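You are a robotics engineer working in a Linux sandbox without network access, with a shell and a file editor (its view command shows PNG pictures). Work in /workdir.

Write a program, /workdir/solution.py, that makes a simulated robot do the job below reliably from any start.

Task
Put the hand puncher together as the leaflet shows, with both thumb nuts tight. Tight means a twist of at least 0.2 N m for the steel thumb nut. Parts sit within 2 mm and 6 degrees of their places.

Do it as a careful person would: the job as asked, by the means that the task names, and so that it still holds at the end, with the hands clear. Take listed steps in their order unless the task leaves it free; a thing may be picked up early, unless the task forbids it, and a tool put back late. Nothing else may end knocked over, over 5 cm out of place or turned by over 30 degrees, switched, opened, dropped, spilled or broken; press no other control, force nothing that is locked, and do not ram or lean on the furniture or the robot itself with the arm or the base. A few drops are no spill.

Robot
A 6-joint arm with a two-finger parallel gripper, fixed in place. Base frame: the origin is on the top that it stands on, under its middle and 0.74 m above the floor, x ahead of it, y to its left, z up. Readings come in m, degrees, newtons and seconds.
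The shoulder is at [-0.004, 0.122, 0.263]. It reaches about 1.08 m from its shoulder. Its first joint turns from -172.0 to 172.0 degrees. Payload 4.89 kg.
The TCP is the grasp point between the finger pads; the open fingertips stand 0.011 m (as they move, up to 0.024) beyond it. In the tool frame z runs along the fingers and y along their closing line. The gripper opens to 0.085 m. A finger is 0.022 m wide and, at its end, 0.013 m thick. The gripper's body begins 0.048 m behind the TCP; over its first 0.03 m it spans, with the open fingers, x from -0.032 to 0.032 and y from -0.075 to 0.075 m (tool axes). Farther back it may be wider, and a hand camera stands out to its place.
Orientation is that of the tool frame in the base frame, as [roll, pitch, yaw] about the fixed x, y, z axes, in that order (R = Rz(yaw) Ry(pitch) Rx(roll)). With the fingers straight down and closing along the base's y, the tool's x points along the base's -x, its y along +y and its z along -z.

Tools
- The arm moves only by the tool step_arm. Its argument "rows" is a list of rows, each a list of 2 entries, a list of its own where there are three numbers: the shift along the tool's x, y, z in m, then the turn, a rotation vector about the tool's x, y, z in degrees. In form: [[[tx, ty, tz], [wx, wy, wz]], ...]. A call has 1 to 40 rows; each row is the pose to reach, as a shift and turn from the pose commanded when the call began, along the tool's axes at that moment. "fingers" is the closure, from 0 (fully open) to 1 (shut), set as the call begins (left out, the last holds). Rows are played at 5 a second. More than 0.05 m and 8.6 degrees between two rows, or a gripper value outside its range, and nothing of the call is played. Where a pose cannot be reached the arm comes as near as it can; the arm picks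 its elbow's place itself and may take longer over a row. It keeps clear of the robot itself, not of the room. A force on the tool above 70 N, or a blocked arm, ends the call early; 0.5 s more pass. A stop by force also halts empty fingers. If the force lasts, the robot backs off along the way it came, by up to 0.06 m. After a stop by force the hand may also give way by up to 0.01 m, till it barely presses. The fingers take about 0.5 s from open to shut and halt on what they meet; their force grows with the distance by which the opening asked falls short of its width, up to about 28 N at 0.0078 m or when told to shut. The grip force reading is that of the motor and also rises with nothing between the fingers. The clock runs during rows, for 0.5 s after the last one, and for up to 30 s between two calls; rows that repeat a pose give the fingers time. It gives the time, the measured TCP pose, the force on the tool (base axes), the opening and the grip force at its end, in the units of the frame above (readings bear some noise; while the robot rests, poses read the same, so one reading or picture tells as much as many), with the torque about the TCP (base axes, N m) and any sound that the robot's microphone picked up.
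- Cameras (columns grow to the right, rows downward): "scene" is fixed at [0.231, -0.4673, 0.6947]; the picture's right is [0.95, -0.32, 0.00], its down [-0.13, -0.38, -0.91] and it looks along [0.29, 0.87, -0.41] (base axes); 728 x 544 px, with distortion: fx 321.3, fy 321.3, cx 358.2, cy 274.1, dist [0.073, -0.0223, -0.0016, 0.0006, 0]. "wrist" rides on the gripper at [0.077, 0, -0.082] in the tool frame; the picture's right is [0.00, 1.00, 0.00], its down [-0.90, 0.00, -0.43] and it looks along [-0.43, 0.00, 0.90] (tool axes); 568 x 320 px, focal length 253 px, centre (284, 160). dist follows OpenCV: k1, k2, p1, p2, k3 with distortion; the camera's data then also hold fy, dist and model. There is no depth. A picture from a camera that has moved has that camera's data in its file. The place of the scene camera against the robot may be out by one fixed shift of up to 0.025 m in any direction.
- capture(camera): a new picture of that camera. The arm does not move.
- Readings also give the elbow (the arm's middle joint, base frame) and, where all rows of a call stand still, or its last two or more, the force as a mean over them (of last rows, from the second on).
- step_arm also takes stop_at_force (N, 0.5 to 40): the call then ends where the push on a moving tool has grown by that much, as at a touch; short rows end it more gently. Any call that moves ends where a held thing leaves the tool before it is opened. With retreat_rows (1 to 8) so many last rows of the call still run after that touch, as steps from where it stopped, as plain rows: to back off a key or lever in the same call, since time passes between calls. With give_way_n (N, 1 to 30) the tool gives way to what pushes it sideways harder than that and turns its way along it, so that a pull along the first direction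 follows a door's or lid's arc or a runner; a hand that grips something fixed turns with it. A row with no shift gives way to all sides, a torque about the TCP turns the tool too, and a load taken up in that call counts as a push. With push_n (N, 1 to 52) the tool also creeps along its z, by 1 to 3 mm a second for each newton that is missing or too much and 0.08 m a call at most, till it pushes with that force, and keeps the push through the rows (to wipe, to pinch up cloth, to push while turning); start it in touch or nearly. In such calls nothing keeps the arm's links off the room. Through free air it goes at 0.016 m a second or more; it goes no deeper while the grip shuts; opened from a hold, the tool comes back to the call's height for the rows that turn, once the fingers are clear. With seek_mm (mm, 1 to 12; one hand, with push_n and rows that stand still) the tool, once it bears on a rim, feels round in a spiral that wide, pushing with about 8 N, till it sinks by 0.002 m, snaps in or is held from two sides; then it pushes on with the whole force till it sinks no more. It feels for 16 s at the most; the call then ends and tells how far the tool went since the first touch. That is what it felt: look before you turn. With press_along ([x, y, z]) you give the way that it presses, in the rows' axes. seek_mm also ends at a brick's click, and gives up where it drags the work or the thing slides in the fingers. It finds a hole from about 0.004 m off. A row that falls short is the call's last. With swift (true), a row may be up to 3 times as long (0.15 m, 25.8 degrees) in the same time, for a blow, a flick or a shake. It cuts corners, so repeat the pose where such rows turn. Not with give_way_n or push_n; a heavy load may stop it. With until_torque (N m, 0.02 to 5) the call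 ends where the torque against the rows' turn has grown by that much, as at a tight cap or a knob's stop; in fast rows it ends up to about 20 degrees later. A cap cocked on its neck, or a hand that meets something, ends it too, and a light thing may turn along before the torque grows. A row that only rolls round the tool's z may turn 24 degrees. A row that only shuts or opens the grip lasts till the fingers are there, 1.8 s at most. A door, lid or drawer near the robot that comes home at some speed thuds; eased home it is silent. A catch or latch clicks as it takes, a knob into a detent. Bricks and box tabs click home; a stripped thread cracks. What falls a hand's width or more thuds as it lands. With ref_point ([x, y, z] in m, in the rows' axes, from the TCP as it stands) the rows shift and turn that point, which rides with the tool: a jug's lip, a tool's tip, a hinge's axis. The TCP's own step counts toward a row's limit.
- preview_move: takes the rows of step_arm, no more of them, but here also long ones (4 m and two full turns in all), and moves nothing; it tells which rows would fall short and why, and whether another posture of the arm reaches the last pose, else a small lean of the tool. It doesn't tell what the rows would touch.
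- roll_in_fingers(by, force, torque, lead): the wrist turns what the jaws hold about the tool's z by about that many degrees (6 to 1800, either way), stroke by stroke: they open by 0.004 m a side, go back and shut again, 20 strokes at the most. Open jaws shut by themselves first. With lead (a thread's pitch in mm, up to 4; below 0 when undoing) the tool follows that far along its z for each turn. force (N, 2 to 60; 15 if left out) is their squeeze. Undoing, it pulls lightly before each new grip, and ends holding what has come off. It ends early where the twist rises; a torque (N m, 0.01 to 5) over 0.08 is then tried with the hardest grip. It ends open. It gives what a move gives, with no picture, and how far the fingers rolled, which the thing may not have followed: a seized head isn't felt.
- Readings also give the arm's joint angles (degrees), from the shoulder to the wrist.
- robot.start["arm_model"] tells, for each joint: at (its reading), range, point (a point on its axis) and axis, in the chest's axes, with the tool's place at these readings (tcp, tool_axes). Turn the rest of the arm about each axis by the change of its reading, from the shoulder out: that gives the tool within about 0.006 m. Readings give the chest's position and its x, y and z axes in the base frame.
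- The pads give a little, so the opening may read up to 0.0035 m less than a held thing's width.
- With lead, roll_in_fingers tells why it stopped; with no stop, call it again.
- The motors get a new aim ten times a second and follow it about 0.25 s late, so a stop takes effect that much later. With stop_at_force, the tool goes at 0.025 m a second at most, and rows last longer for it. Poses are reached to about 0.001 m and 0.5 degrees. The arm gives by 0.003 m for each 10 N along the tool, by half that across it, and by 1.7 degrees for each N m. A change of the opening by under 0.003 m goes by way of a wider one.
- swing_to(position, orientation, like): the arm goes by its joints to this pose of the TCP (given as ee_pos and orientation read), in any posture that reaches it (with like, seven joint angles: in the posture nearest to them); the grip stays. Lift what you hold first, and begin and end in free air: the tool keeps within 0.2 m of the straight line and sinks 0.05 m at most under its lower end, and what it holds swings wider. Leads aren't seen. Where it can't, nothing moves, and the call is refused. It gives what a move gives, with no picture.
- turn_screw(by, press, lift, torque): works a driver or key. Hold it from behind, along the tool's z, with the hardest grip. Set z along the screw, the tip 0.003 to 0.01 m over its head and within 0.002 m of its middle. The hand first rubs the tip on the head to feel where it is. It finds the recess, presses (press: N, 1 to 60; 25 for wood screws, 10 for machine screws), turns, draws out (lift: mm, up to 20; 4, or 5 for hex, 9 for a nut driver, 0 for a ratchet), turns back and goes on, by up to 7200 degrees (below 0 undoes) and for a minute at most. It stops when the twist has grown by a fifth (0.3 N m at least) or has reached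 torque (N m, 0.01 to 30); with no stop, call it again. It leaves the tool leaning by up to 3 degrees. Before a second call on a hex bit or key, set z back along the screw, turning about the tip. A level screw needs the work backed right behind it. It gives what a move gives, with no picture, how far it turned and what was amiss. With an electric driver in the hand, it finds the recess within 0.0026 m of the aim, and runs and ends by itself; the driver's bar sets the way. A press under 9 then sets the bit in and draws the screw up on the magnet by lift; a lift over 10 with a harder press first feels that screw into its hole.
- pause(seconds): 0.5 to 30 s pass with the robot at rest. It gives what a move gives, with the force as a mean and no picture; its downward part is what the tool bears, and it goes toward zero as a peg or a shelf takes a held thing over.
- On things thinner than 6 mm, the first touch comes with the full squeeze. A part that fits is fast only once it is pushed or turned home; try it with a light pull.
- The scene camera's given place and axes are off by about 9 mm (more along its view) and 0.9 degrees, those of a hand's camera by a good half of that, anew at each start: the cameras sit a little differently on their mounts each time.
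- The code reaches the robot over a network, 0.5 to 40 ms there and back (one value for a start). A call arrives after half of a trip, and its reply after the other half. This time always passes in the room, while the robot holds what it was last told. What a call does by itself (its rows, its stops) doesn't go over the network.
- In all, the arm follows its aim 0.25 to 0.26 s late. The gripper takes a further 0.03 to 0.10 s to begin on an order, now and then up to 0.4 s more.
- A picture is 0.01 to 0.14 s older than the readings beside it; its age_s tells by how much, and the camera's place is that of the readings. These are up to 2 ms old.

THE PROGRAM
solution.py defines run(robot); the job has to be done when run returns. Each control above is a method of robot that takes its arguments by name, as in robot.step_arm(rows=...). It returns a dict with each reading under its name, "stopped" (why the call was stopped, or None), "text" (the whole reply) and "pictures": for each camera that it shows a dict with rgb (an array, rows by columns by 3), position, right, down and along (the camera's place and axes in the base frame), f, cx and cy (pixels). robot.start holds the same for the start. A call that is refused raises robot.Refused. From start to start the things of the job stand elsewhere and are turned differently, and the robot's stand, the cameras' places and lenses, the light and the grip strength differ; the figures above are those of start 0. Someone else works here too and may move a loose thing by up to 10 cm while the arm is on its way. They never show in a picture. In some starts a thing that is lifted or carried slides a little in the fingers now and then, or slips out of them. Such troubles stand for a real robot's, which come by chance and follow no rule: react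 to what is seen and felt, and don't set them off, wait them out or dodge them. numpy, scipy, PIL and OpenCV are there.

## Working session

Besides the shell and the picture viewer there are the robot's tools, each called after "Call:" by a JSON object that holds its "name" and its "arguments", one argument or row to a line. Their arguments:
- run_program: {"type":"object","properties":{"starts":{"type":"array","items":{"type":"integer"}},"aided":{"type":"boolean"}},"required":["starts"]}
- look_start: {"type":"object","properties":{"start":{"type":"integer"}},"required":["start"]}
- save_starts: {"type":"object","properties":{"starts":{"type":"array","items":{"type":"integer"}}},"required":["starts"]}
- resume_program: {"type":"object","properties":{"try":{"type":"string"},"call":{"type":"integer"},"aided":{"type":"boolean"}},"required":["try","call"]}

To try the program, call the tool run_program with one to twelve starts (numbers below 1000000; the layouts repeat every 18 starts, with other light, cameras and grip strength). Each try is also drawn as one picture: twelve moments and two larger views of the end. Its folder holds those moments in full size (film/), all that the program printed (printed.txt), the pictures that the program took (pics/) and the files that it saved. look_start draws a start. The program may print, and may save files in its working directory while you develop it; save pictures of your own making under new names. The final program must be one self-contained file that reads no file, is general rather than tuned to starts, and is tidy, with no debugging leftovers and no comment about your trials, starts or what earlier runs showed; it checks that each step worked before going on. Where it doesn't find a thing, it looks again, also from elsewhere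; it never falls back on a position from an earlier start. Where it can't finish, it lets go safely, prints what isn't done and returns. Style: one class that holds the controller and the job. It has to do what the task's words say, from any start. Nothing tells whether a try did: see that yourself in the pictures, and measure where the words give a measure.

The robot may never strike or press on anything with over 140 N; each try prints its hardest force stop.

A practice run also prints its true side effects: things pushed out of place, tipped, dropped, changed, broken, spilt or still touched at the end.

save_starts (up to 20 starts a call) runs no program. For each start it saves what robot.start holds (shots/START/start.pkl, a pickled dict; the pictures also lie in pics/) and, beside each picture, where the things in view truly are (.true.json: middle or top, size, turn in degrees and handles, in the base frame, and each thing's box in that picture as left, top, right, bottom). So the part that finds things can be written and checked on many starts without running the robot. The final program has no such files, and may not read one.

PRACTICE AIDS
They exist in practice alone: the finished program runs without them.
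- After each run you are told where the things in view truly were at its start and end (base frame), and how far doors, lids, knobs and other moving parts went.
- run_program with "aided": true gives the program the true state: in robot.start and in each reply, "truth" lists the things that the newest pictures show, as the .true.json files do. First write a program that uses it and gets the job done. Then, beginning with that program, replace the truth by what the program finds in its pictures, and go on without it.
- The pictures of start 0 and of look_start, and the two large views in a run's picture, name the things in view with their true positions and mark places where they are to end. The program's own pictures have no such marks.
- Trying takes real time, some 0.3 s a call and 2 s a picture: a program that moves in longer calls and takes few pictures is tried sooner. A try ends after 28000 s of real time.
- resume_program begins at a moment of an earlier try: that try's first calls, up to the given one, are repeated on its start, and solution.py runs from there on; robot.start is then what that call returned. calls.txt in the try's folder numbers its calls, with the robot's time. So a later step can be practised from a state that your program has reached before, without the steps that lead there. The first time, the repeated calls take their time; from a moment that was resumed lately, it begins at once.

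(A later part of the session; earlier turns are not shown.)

View /workdir/dev/sc0.png

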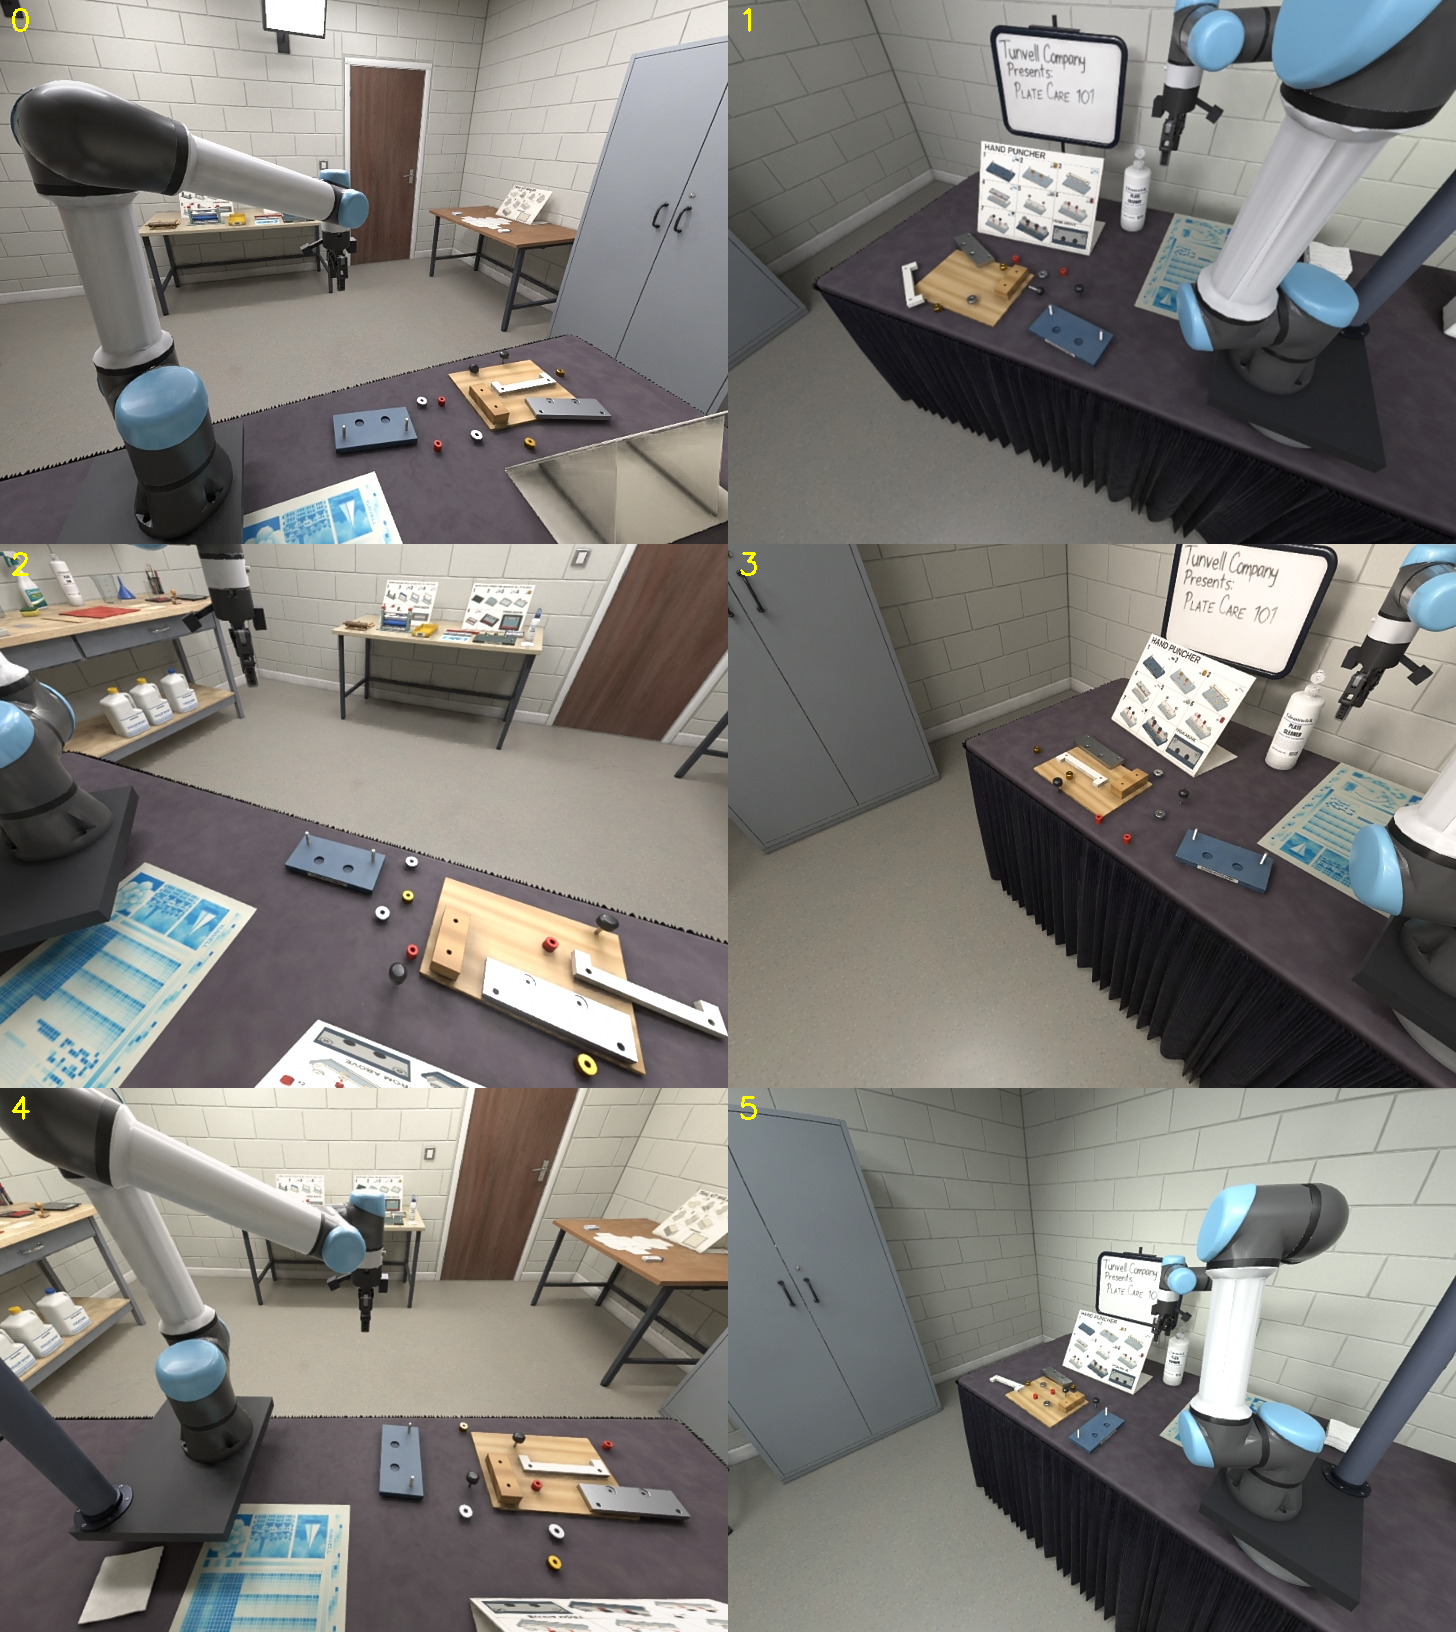

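View /workdir/dev/sc1.png

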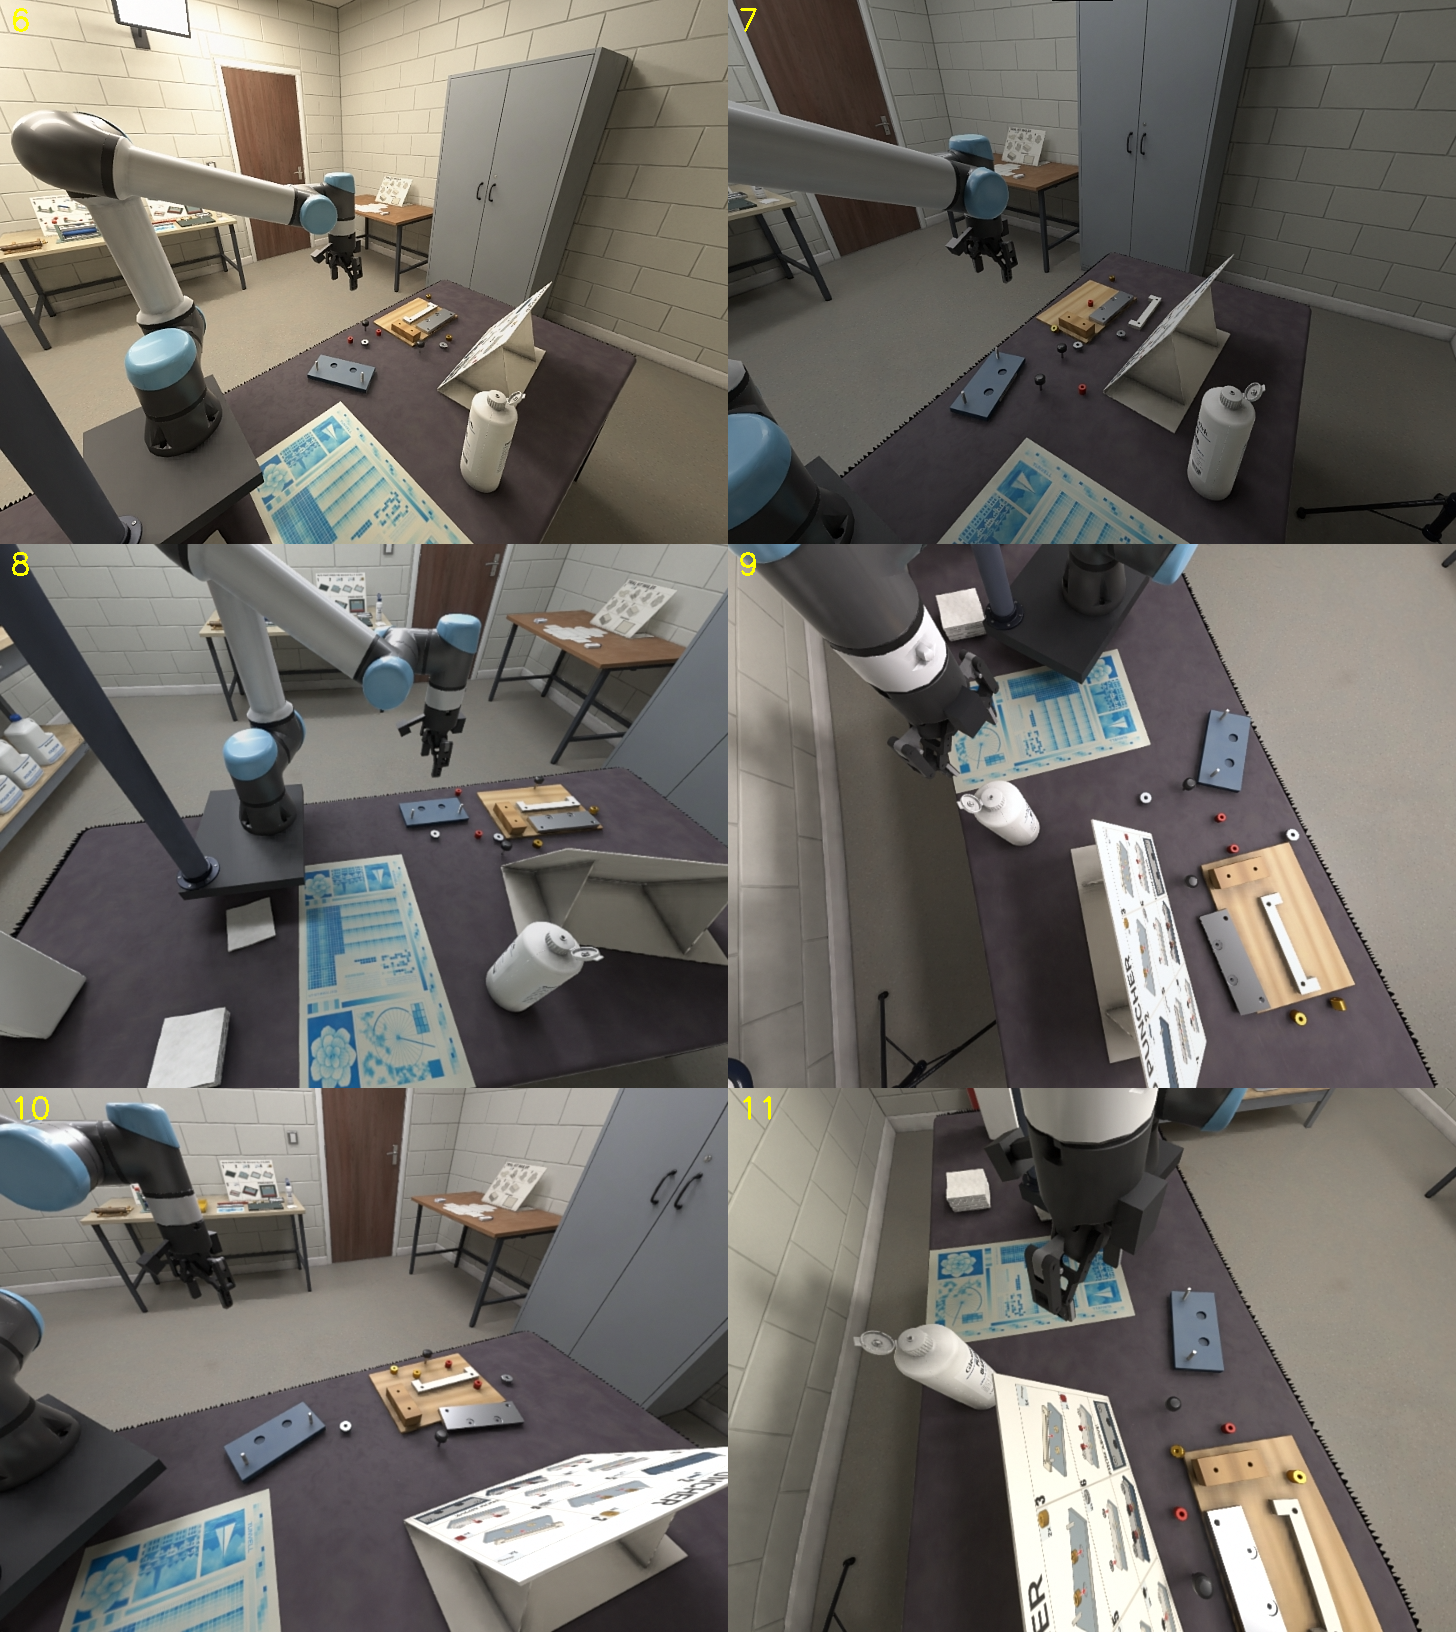

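View /workdir/dev/sc2.png

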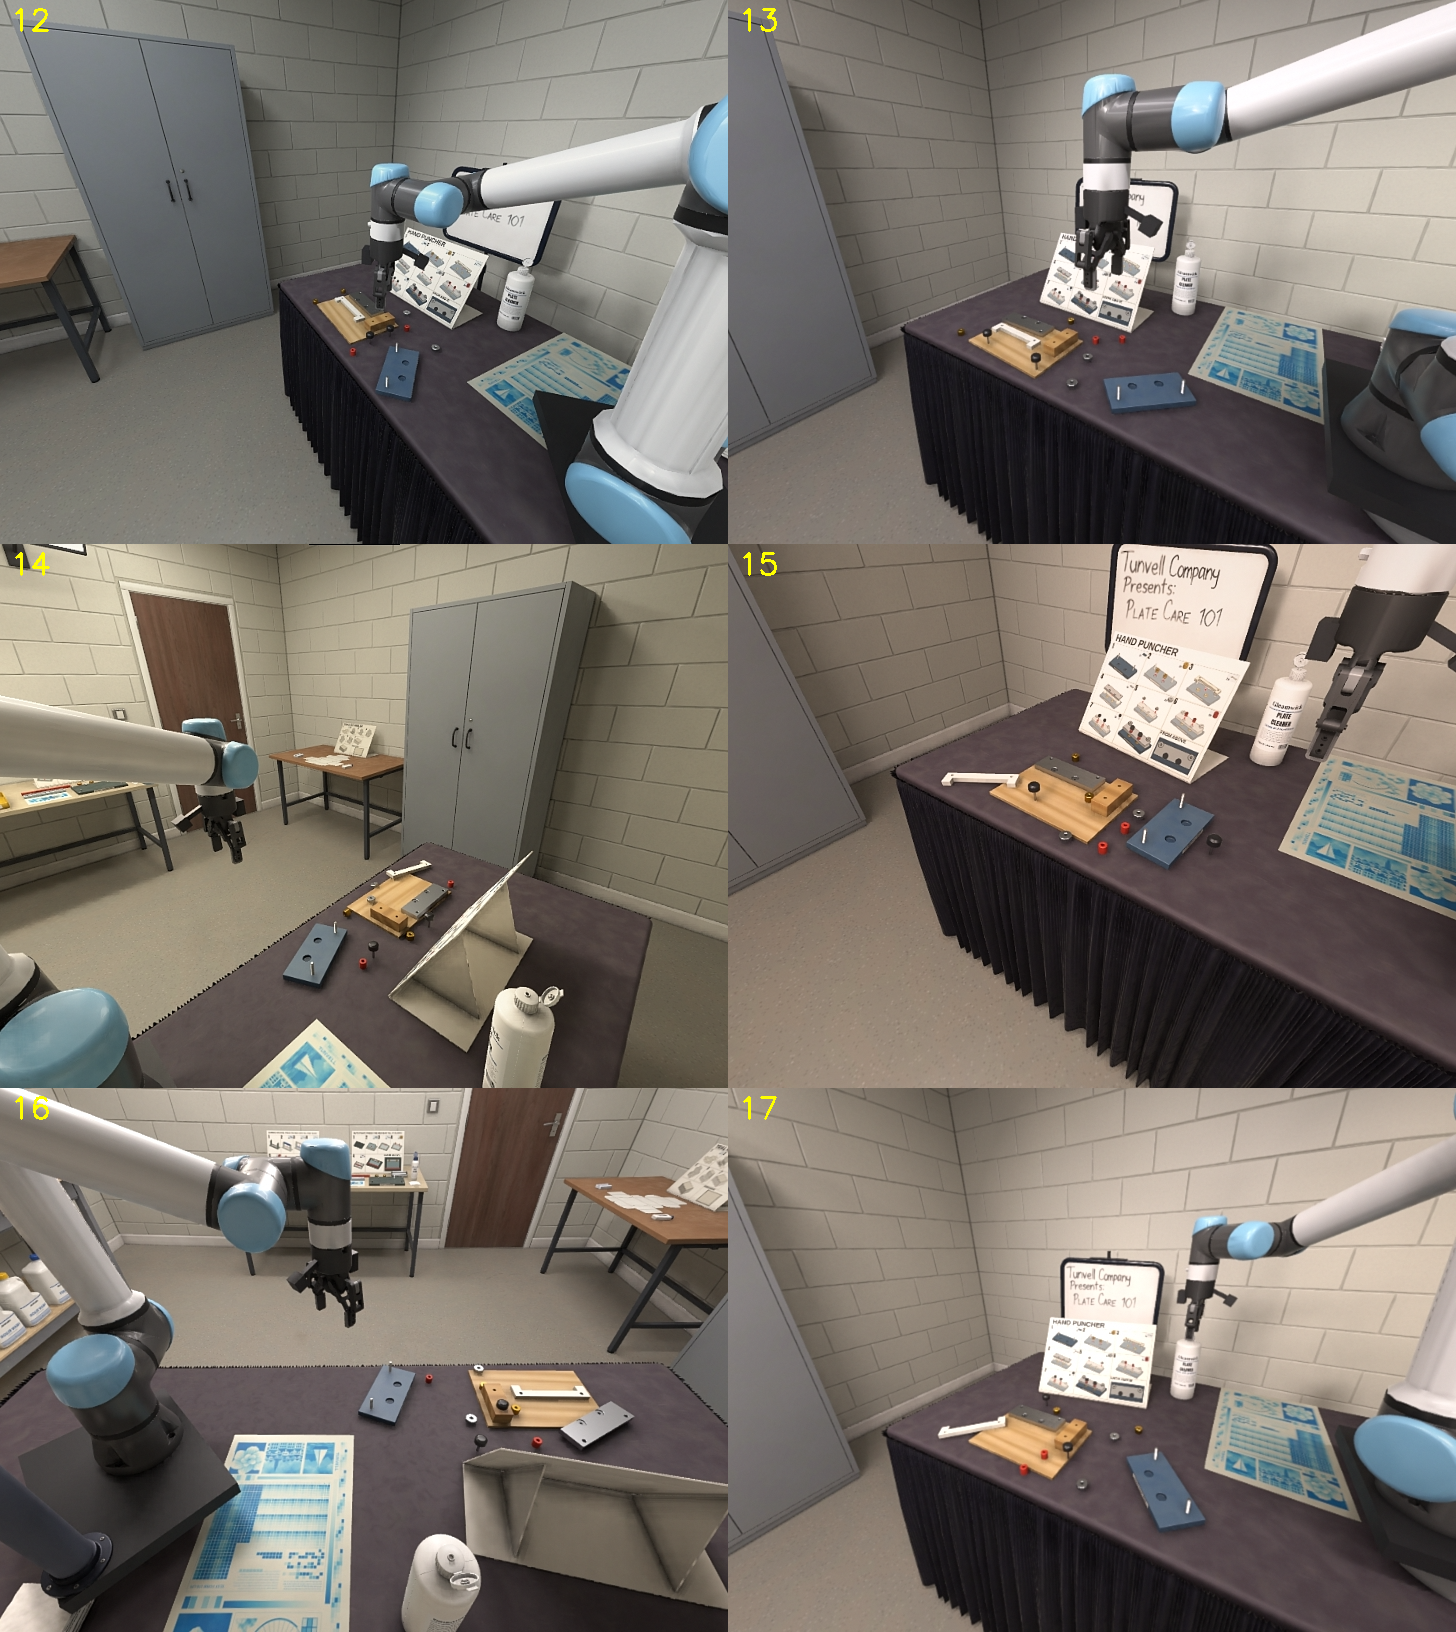

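```bash
cd /workdir; cat > dev/base.py <<'EOF'
import numpy as np, cv2, pickle, json
from scipy.spatial.transform import Rotation as Rot
np.set_printoptions(precision=4, suppress=True, linewidth=160)
def unit(v):
    v=np.asarray(v,float); return v/np.linalg.norm(v)
def down(yaw):
    # yaw: heading of the picture's down direction (tool -x), degrees
    return Rot.from_euler('xyz',[180,0,180+yaw],degrees=True).as_matrix()
CAM=np.array([0.077,0,-0.082]); CA=np.array([-0.4288,0,0.9034]); CD=np.array([-0.9034,0,-0.4288]); CR=np.array([0,1.,0])
def campose(pos,along,dn):
    along=unit(along); dn=np.asarray(dn,float); dn=unit(dn-along*(dn@along)); r=np.cross(dn,along)
    R=np.column_stack([r,dn,along])@np.column_stack([CR,CD,CA]).T
    return np.asarray(pos)-R@CAM,R
class Arm:
    def __init__(s,robot):
        s.r=robot; s.last=robot.start; s.sync(); s.n=0
    def meas(s):
        return np.array(s.last['ee_pos']),Rot.from_euler('xyz',s.last['orientation'],degrees=True).as_matrix()
    def sync(s): s.p,s.R=s.meas()
    def rows(s,p,R,step=0.045,ang=8):
        d=s.R.T@(np.asarray(p)-s.p); w=Rot.from_matrix(s.R.T@R).as_rotvec(degrees=True)
        n=int(max(1,np.ceil(np.linalg.norm(d)/step),np.ceil(np.linalg.norm(w)/ang)))
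        return [[(d*k/n).tolist(),(w*k/n).tolist()] for k in range(1,n+1)]
    def go(s,p,R=None,step=0.045,hold=0,**kw):
        R=s.R if R is None else R
        rows=s.rows(p,R,step); rows+= [rows[-1]]*hold
        s.last=s.r.step_arm(rows=rows,**kw)
        if s.last['stopped']: print('STOP',s.last['stopped']); s.sync()
        else: s.p,s.R=np.array(p,float),R
        return s.last
    def snap(s,name,cam='wrist'):
        o=s.r.capture(camera=cam); pickle.dump(o,open(name+'.pkl','wb')); return o
EOF
cat dev/base.py > solution.py; cat >> solution.py <<'EOF'
def run(robot):
    a=Arm(robot)
    print([m for m in dir(robot) if not m.startswith('_')])
    o=a.go([0.55,-0.05,0.35],down(0)); print(o['text']); print(o.keys(), o['pictures'].keys())
    for r in [0.9,0.95,1.0,1.05,1.1,1.15]:
      for z in (0.02,0.12):
        try:
            rows=a.rows([r,0.05,z],down(0),step=5,ang=400)
            o=robot.preview_move(rows=rows); print(r,z,o['text'])
        except robot.Refused as e: print('ref',e)
    c=np.array([0.861,-0.258,0.133]); u=np.array([np.cos(np.radians(11)),np.sin(np.radians(11)),0]); f=np.array([-u[1],u[0],0])
    up=unit(-f*0.14+np.array([0,0,0.265])); n=unit(f*0.265+np.array([0,0,0.14]))
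    c=c+f*0.025
    p,R=campose(c+n*0.30,-n,-up); a.go([0.7,0.05,0.35],down(60)); 
    # camera upside down so that the hand stays above
    p,R=campose(c+n*0.28,-n,up); print(p,R)
    a.go([0.7,0.05,0.35],down(-60));a.go(p,R); print(a.last['text']); a.snap('leaf0')
    k=1
    for dv in (0.07,-0.01,-0.09):
        for du in (-0.13,0,0.13):
            p,R=campose(c+n*0.15+up*dv+u*du,-n,up); a.go(p,R); a.snap('leaf%d'%k); k+=1
EOF
```

```text
(no output)
```

Call:
{"name": "run_program", "arguments": {
  "starts": [17],
  "aided": true
}}

```text
start 17: the program ran to its end; ended at 22 s after 35 calls; force stops 0; side effects: none; picture: runs/002_start17/film.png
truly, at the start (base frame, m): hand punch base middle [0.501, 0.112, 0.027], turned 130.0 degrees; stop strip middle [1.075, 0.166, 0.013], turned 42.0 degrees; guide bar middle [0.93, 0.039, 0.016], turned 180.0 degrees; punch die middle [0.9, -0.034, 0.009], turned 97.0 degrees; rubber spring middle [0.799, 0.168, 0.019], turned -75.0 degrees; punch pin middle [0.958, -0.054, 0.024], turned 45.0 degrees; punch die middle [0.616, -0.067, 0.009], turned -123.0 degrees; rubber spring middle [0.819, 0.227, 0.01], turned 2.0 degrees; punch pin middle [0.742, 0.14, 0.033], turned -25.0 degrees; steel thumb nut middle [0.668, 0.0, 0.008], turned 132.0 degrees; steel thumb nut middle [0.665, 0.198, 0.008], turned -26.0 degrees; plate cleaner cap middle [0.55, -0.37, 0.231], turned -165.0 degrees; plate cleaner flip lid middle [0.558, -0.399, 0.254], turned to 125.0 degrees (shut 0.0, open 140.0); plate cleaner bottle middle [0.55, -0.37, 0.119], turned -165.0 degrees; large printing plate middle [0.275, -0.257, 0.0], turned -180.0 degrees; leaflet middle [0.861, -0.258, 0.133], turned -169.0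 degrees
truly, at the end (base frame, m): hand punch base middle [0.501, 0.112, 0.027], turned 130.0 degrees; stop strip middle [1.075, 0.166, 0.013], turned 42.0 degrees; guide bar middle [0.93, 0.039, 0.016], turned 180.0 degrees; punch die middle [0.9, -0.034, 0.009], turned 97.0 degrees; rubber spring middle [0.799, 0.168, 0.019], turned -75.0 degrees; punch pin middle [0.958, -0.054, 0.024], turned 45.0 degrees; punch die middle [0.616, -0.067, 0.009], turned -123.0 degrees; rubber spring middle [0.819, 0.227, 0.01], turned 2.0 degrees; punch pin middle [0.742, 0.14, 0.033], turned -25.0 degrees; steel thumb nut middle [0.668, 0.0, 0.008], turned 132.0 degrees; steel thumb nut middle [0.665, 0.198, 0.008], turned -26.0 degrees; leaflet middle [0.861, -0.258, 0.133], turned -169.0 degrees; punch parts board middle [0.89, 0.11, 0.021], turned 180.0 degrees
truly, parts that move: plate cleaner flip lid turns from 0 (shut) to 140 (open) degrees: 125 at the start, 125 to 125 on the way, 125 at the end
629]
chest axes: [[1.0, 0.0001, 0.0], [-0.0001, 1.0, 0.0], [0.0, 0.0, 1.0]]
dict_keys(['stopped', 'text', 'time_s', 'ee_pos', 'orientation', 'ft_force', 'wrist_torque', 'opening', 'grip_force', 'joint angles', 'elbow', "joints allow a turn about the tool's z of", 'chest position', 'chest axes', 'truth', 'pictures']) dict_keys([])
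0.9 0.02 every row is in reach
0.9 0.12 every row is in reach
0.95 0.02 every row is in reach
0.95 0.12 every row is in reach
1.0 0.02 would fall short: row 1 (row 1: joint 3 at its end (1 is at the shoulder); short by 0.017 m and 0.0 degrees; no clear posture reaches the last pose from here; it does with the tool turned by [21.0, -21.0, 0.0] degrees about the base axes)
1.0 0.12 would fall short: row 1 (row 1: joint 3 at its end (1 is at the shoulder); short by 0.025 m and 0.0 degrees; no clear posture reaches the last pose from here; it does with the tool turned by [21.0, -21.0, 0.0] degrees about the base axes)
1.05 0.02 would fall short: row 1 (row 1: joint 3 at its end (1 is at the shoulder); short by 0.079 m and 0.0 degrees; no clear posture reaches the last pose from here)
1.05 0.12 would fall short: row 1 (row 1: joint 3 at its end (1 is at the shoulder); short by 0.084 m and 0.0 degrees; no clear posture reaches the last pose from here)
1.1 0.02 would fall short: row 1 (row 1: joint 3 at its end (1 is at the shoulder); short by 0.138 m and 0.0 degrees; no clear posture reaches the last pose from here)
1.1 0.12 would fall short: row 1 (row 1: joint 3 at its end (1 is at the shoulder); short by 0.14 m and 0.0 degrees; no clear posture reaches the last pose from here)
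1.15 0.02 would fall short: row 1 (row 1: joint 3 at its end (1 is at the shoulder); short by 0.195 m and 0.0 degrees; no clear posture reaches the last pose from here)
1.15 0.12 would fall short: row 1 (row 1: joint 3 at its end (1 is at the shoulder); short by 0.194 m and 0.0 degrees; no clear posture reaches the last pose from here)
[ 0.8301 -0.0992  0.2442] [[-0.1529  0.9816  0.1142]
 [ 0.7864  0.1908 -0.5875]
 [-0.5985  0.     -0.8011]]
time_s: 9.1
ee_pos: [0.83, -0.0961, 0.2418]
orientation: [-179.9, 36.3, 100.9]
ft_force: [0.2, -0.7, 0.0]
wrist_torque: [0.02, -0.02, 0.03]
opening: 0.0852
grip_force: 0.0
joint angles: [-6.9, 41.2, 0.0, 74.0, 127.9, 124.3, 68.3]
elbow: [0.3395, -0.0271, 0.5829]
joints allow a turn about the tool's z of: [100.0, -240.0]
chest position: [0.0001, 0.0001, 0.2629]
chest axes: [[1.0, 0.0, 0.0], [0.0, 1.0, 0.0], [0.0, 0.0, 1.0]]
```

```bash
cd /workdir; ls -R runs/002_start17 | head -70; cat runs/002_start17/calls.txt | cut -c1-200 | head -5; python3 -c "
import pickle,cv2,numpy as np,glob
ims=[pickle.load(open(glob.glob(f'runs/002_start17/**/leaf{k}.pkl',recursive=True)[0],'rb'))['pictures']['wrist']['rgb'][::-1,::-1,::-1] for k in range(10)]
cv2.imwrite('dev/leaf0.png',cv2.resize(ims[0],None,fx=2.5,fy=2.5,interpolation=cv2.INTER_CUBIC))
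cv2.imwrite('dev/leaf1.png',np.vstack([np.hstack(ims[1+3*r:4+3*r][::-1]) for r in range(3)]))
"
```

```text
runs/002_start17:
calls.txt
film
film.png
leaf0.pkl
leaf1.pkl
leaf2.pkl
leaf3.pkl
leaf4.pkl
leaf5.pkl
leaf6.pkl
leaf7.pkl
leaf8.pkl
leaf9.pkl
pics
printed.txt
solution.py

runs/002_start17/film:
00_0s.png
01_0s.png
02_7s.png
03_7s.png
04_7s.png
05_13s.png
06_13s.png
07_19s.png
08_19s.png
09_19s.png
10_22s.png
11_22s.png

runs/002_start17/pics:
000_scene.json
000_scene.png
000_wrist.json
000_wrist.png
018_wrist.json
018_wrist.png
020_wrist.json
020_wrist.png
022_wrist.json
022_wrist.png
025_wrist.json
025_wrist.png
027_wrist.json
027_wrist.png
029_wrist.json
029_wrist.png
031_wrist.json
031_wrist.png
034_wrist.json
034_wrist.png
036_wrist.json
036_wrist.png
038_wrist.json
038_wrist.png
1 1.6 s step_arm
2 1.6 s preview_move
3 1.6 s preview_move
4 1.6 s preview_move
5 1.6 s preview_move
```

View /workdir/dev/leaf1.png

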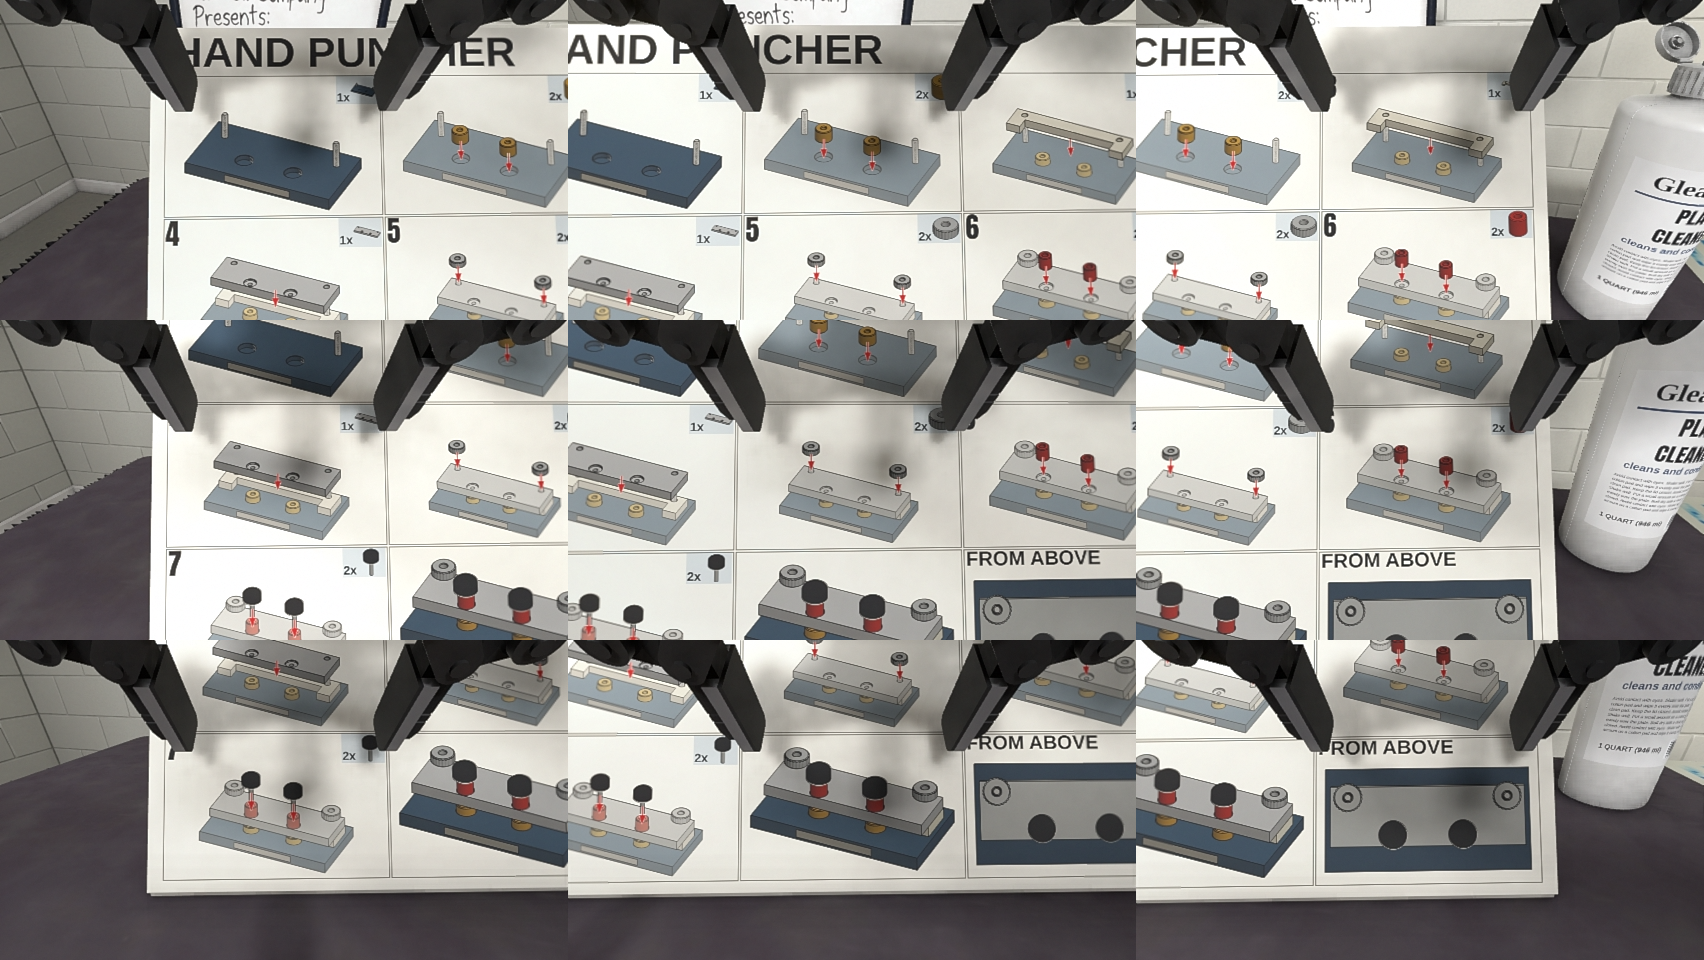

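```bash
cd /workdir; python3 -c "
import pickle,cv2,numpy as np,glob
im=cv2.imread('dev/leaf1.png')
B=[(740,70),(1316,80),(175,410),(740,420),(1316,212),(170,740),(745,735),(1320,735)]
B[0]=(750,85)
t=[cv2.resize(im[y:y+140,x:x+225],None,fx=3,fy=3,interpolation=cv2.INTER_CUBIC) for x,y in B]
cv2.imwrite('dev/a.png',np.vstack([np.hstack(t[i:i+2]) for i in range(0,8,2)]))
"
```

```text
(no output)
```

View /workdir/dev/a.png

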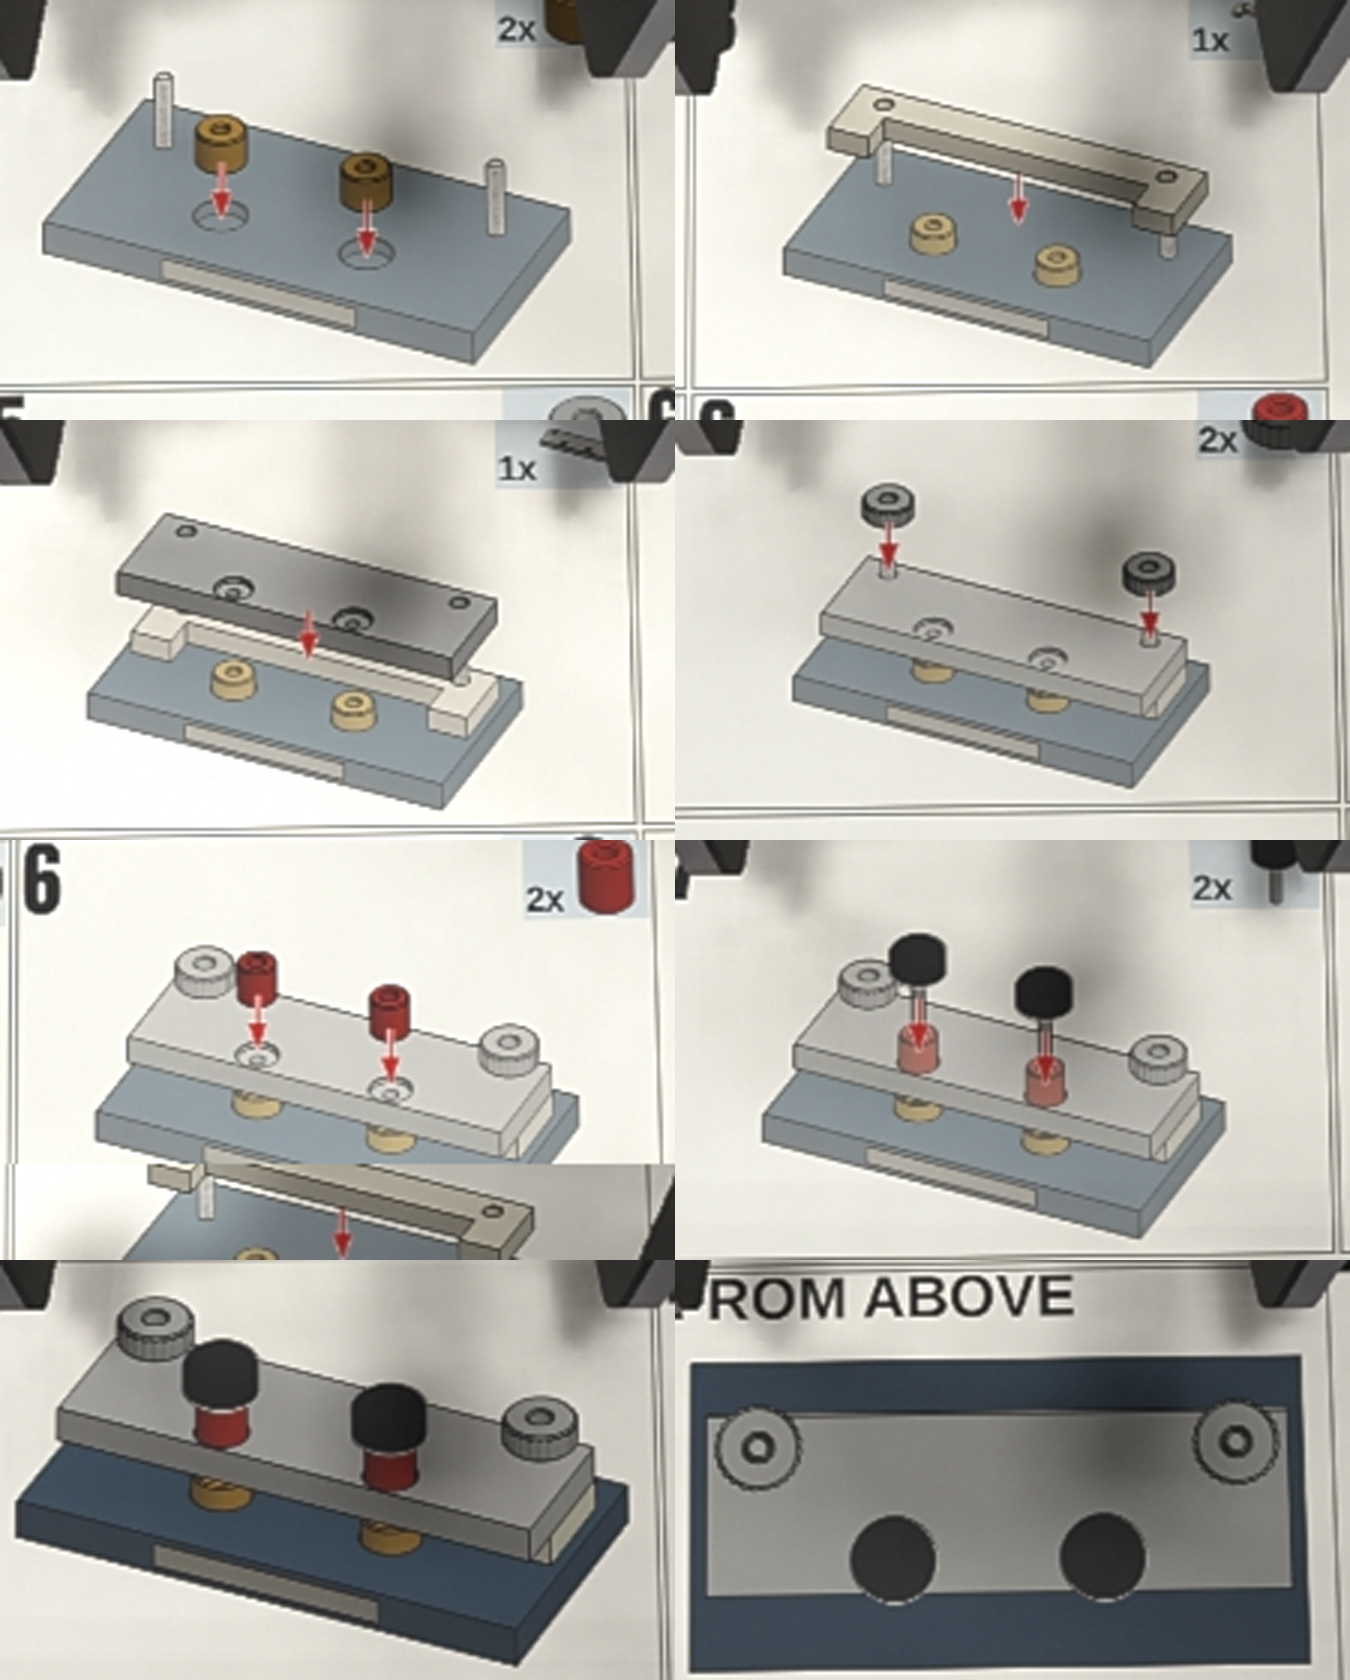

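```bash
cd /workdir; cat dev/base.py > solution.py; cat >> solution.py <<'EOF'
def run(robot):
    a=Arm(robot)
    def err(tag):
        p,R=a.meas(); print(tag,a.last['time_s'],(p-a.p)*1000,Rot.from_matrix(R@a.R.T).as_rotvec(degrees=True))
    a.go([0.5,0.40,0.30],down(0)); err('a')
    for k in range(3):
        a.last=robot.pause(seconds=0.5); err('p')
    for k,y in enumerate((-100,-55,-10,35,80)):
        a.go([0.5,0.40,0.30],down(y),hold=2); err('y'); a.snap('hand%d'%k,'scene')
    a.go([0.5,0.40,0.30],down(-10),hold=4,fingers=0.75); a.snap('hand5','scene'); print(a.last['opening'])
    for f in (0,0.2,0.4,0.5,0.6,0.7,0.8,0.9,1.0):
        a.go(a.p,hold=4,fingers=f); print(f,a.last['opening'],a.last['grip_force'])
        if f in (0,0.4,0.7,1.0): a.snap('fing%d'%int(f*10))
    a.go([0.5,0.2,0.25],down(0),fingers=0)
    def view(name,c,dist,az,el):
        d=np.array([np.cos(np.radians(az))*np.sin(np.radians(el)),np.sin(np.radians(az))*np.sin(np.radians(el)),-np.cos(np.radians(el))])
        h=np.array([np.cos(np.radians(az)),np.sin(np.radians(az)),0])
        p,R=campose(np.array(c)-d*dist,d,h)
        a.go(p,R,hold=2); err(name); a.snap(name)
    B=[0.501,0.112,0.02]
    for k,(az,el) in enumerate([(-140,25),(-50,25),(-50,0),(40,0),(40,25),(40,45),(130,25)]): view('base%d'%k,B,0.19,az,el)
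    a.go([0.7,0.1,0.2],down(0))
    for nm,c in [('die',[0.616,-0.067,0.009]),('nut',[0.668,0,0.008]),('pin',[0.742,0.14,0.033]),('spring',[0.799,0.168,0.019])]:
        for k,(az,el,dist) in enumerate([(0,0,0.13),(0,25,0.12),(0,50,0.17)]): 
            view(nm+str(k),c,dist+(0.02 if nm in('pin','spring') else 0),az,el)
        a.go(a.p+[0,0,0.06],down(0))
    for k,(az,el) in enumerate([(-90,10),(-90,35),(0,25),(90,25)]): view('bar%d'%k,[0.93,0.039,0.02],0.19,az,el)
    a.go([0.85,0.1,0.2],down(0))
    for k,(az,el,dist) in enumerate([(0,40,0.27),(-45,40,0.24),(30,40,0.27)]): view('strip%d'%k,[1.06,0.155,0.015],dist,az,el)
EOF
```

```text
(no output)
```

Call:
{"name": "run_program", "arguments": {
  "starts": [17],
  "aided": true
}}

```text
start 17: the program ran to its end; ended at 113 s after 88 calls; force stops 0; side effects: none; picture: runs/003_start17/film.png
truly, at the start (base frame, m): hand punch base middle [0.501, 0.112, 0.027], turned 130.0 degrees; stop strip middle [1.075, 0.166, 0.013], turned 42.0 degrees; guide bar middle [0.93, 0.039, 0.016], turned 180.0 degrees; punch die middle [0.9, -0.034, 0.009], turned 97.0 degrees; rubber spring middle [0.799, 0.168, 0.019], turned -75.0 degrees; punch pin middle [0.958, -0.054, 0.024], turned 45.0 degrees; punch die middle [0.616, -0.067, 0.009], turned -123.0 degrees; rubber spring middle [0.819, 0.227, 0.01], turned 2.0 degrees; punch pin middle [0.742, 0.14, 0.033], turned -25.0 degrees; steel thumb nut middle [0.668, 0.0, 0.008], turned 132.0 degrees; steel thumb nut middle [0.665, 0.198, 0.008], turned -26.0 degrees; plate cleaner cap middle [0.55, -0.37, 0.231], turned -165.0 degrees; plate cleaner flip lid middle [0.558, -0.399, 0.254], turned to 125.0 degrees (shut 0.0, open 140.0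); plate cleaner bottle middle [0.55, -0.37, 0.119], turned -165.0 degrees; large printing plate middle [0.275, -0.257, 0.0], turned -180.0 degrees; leaflet middle [0.861, -0.258, 0.133], turned -169.0 degrees
truly, at the end (base frame, m): hand punch base middle [0.501, 0.112, 0.027], turned 130.0 degrees; stop strip middle [1.075, 0.166, 0.013], turned 42.0 degrees; guide bar middle [0.93, 0.039, 0.016], turned 180.0 degrees; punch die middle [0.9, -0.034, 0.009], turned 97.0 degrees; rubber spring middle [0.799, 0.168, 0.019], turned -75.0 degrees; punch pin middle [0.958, -0.054, 0.024], turned 45.0 degrees; punch die middle [0.616, -0.067, 0.009], turned -123.0 degrees; rubber spring middle [0.819, 0.227, 0.01], turned 2.0 degrees; punch pin middle [0.742, 0.14, 0.033], turned -25.0 degrees; steel thumb nut middle [0.668, 0.0, 0.008], turned 132.0 degrees; steel thumb nut middle [0.665, 0.198, 0.008], turned -26.0 degrees; punch parts board middle [0.89, 0.11, 0.021], turned 180.0 degrees; leaflet middle [0.861, -0.258, 0.133], turned -169.0 degrees
truly, parts that move: plate cleaner flip lid turns from 0 (shut) to 140 (open) degrees: 125 at the start, 125 to 125 on the way, 125 at the end
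a 4.1 [ 1.4 -1.1  0.7] [0. 0. 0.]
p 5.1 [ 1.5 -1.2  0.7] [-0.1  0.   0. ]
p 6.2 [ 1.5 -1.2  0.7] [-0.1  0.   0. ]
p 7.2 [ 1.5 -1.2  0.8] [-0.1  0.   0. ]
y 11.4 [-0.5  0.9  0.7] [-0.0639  0.2143  0.0998]
y 13.6 [-0.1  0.   0.1] [-0.1393  0.0247 -0.1001]
y 15.8 [ 0.3  0.7 -0.5] [-0.0985  0.0175 -0.2   ]
y 17.9 [-0.9  0.9 -0.2] [0.  0.  0.2]
y 20.1 [-0.3  0.4  0.7] [-0.  -0.  -0.1]
0.0213
0 0.0853 0.1
0.2 0.0686 0.1
0.4 0.0511 0.0
0.5 0.0422 0.0
0.6 0.0345 0.1
0.7 0.0249 0.0
0.8 0.0172 0.0
0.9 0.0083 0.1
1.0 0.0001 31.1
base0 45.9 [ 0.8435 -0.0808  0.6257] [0.0302 0.2752 0.001 ]
base1 49.2 [-0.2192 -1.1565 -0.1743] [ 0.2883 -0.0196 -0.2017]
base2 50.9 [-0.412  -0.6479  1.3964] [-0.0514  0.0748 -0.0571]
base3 54.3 [-1.0521  0.988   0.4964] [ 0.128  -0.012  -0.1428]
base4 56.0 [-1.0435  0.0808  0.1257] [-0.0822 -0.0576 -0.1993]
base5 57.6 [ 0.1731  1.0457 -0.2463] [ 0.1952 -0.0861  0.0337]
base6 60.9 [0.5192 0.7565 0.3257] [ 0.0577 -0.0821  0.0007]
die0 67.0 [-3.7002  3.6    -0.6036] [ 0.0899 -0.2916 -0.2426]
die1 68.7 [-1.4239  1.4     0.2672] [0.1999 0.1088 0.0984]
die2 70.5 [ 0.0749 -2.4    -0.1857] [ 0.0908 -0.1914  0.0418]
nut0 73.5 [-1.9002 -1.3     1.2964] [0.1803 0.2087 0.0139]
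nut1 75.2 [-0.4239  0.2    -0.4328] [-0.0001 -0.0914 -0.1   ]
nut2 77.0 [-0.3251  1.      2.1143] [ 0.0909  0.0085 -0.0584]
pin0 80.2 [ 3.3998 -1.1     2.7964] [-0.      0.0086  0.1   ]
pin1 82.0 [-1.0715  0.7     0.6411] [ 0.0001 -0.0914  0.1   ]
pin2 83.7 [ 0.0958 -0.2     1.7585] [0.1818 0.0087 0.1833]
spring0 86.8 [-2.1002  1.9     1.5964] [-0.0899 -0.2916  0.2426]
spring1 88.6 [0.2285 0.5    2.3411] [ 0.1001 -0.0913  0.0994]
spring2 90.3 [-1.0042 -0.3     1.5585] [ 0.0002 -0.0914  0.2   ]
bar0 95.0 [1.     1.2815 0.3824] [ 0.2086 -0.0964 -0.0267]
bar1 96.7 [ 1.6     1.0274 -0.8418] [ 0.1086  0.     -0.    ]
bar2 100.1 [-0.3406  0.5     1.1257] [ 0.3001 -0.0912  0.0982]
bar3 103.4 [ 0.8    -0.7406  1.1257] [ 0.0915  0.0999 -0.1006]
strip0 108.1 [-1.8397 -2.5    -1.0034] [-0.     -0.0914  0.    ]
strip1 109.6 [-12.6265 -13.7735   5.3779] [ 0.3092 -0.2345 13.2008]
strip2 112.6 [  6.662  -18.5198   9.0966] [-0.0413 -0.2696 13.1492]
```

```bash
cd /workdir; cat > dev/util.py <<'EOF'
import pickle,cv2,numpy as np,glob,json
def load(run,name):
    return pickle.load(open(f'/workdir/runs/{run}/{name}.pkl','rb'))
def bgr(o,cam=None):
    p=o['pictures']; p=p[cam] if cam else next(iter(p.values())); return np.ascontiguousarray(p['rgb'][:,:,::-1])
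def grid(ims,n,path='/workdir/dev/a.png'):
    h=max(i.shape[0] for i in ims); w=max(i.shape[1] for i in ims)
    ims=[np.pad(i,((0,h-i.shape[0]),(0,w-i.shape[1]),(0,0))) for i in ims]
    while len(ims)%n: ims.append(np.zeros_like(ims[0]))
    cv2.imwrite(path,np.vstack([np.hstack(ims[i:i+n]) for i in range(0,len(ims),n)]))
def crop(im,x,y,w,h,s):
    return cv2.resize(cv2.getRectSubPix(im,(w,h),(float(x),float(y))),None,fx=s,fy=s,interpolation=cv2.INTER_CUBIC)
EOF
cd dev; python3 -c "
from util import *
r='003_start17'
ims=[]
for k in range(6):
    o=load(r,'hand%d'%k); p=o['pictures']['scene']; d=np.array(o['ee_pos'])+[0,0,0.08]-p['position']
    ims.append(crop(bgr(o),p['cx']+p['f']*(d@p['right'])/(d@p['along']),p['cy']+p['f']*(d@p['down'])/(d@p['along']),300,320,1.3))
grid(ims,3)
grid([bgr(load(r,n)) for n in ['base0','base2','base3','base5','bar0','bar1','strip0','fing7']],2,'b.png')
grid([crop(bgr(load(r,n+str(k))),284,160,110,110,3) for k in range(3) for n in ['die','nut','pin','spring'] ],4,'c.png')
"
```

```text
Traceback (most recent call last):
  File "<string>", line 6, in <module>
    o=load(r,'hand%d'%k); p=o['pictures']['scene']; d=np.array(o['ee_pos'])+[0,0,0.08]-p['position']
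                                                               ~^^^^^^^^^^
KeyError: 'ee_pos'
```

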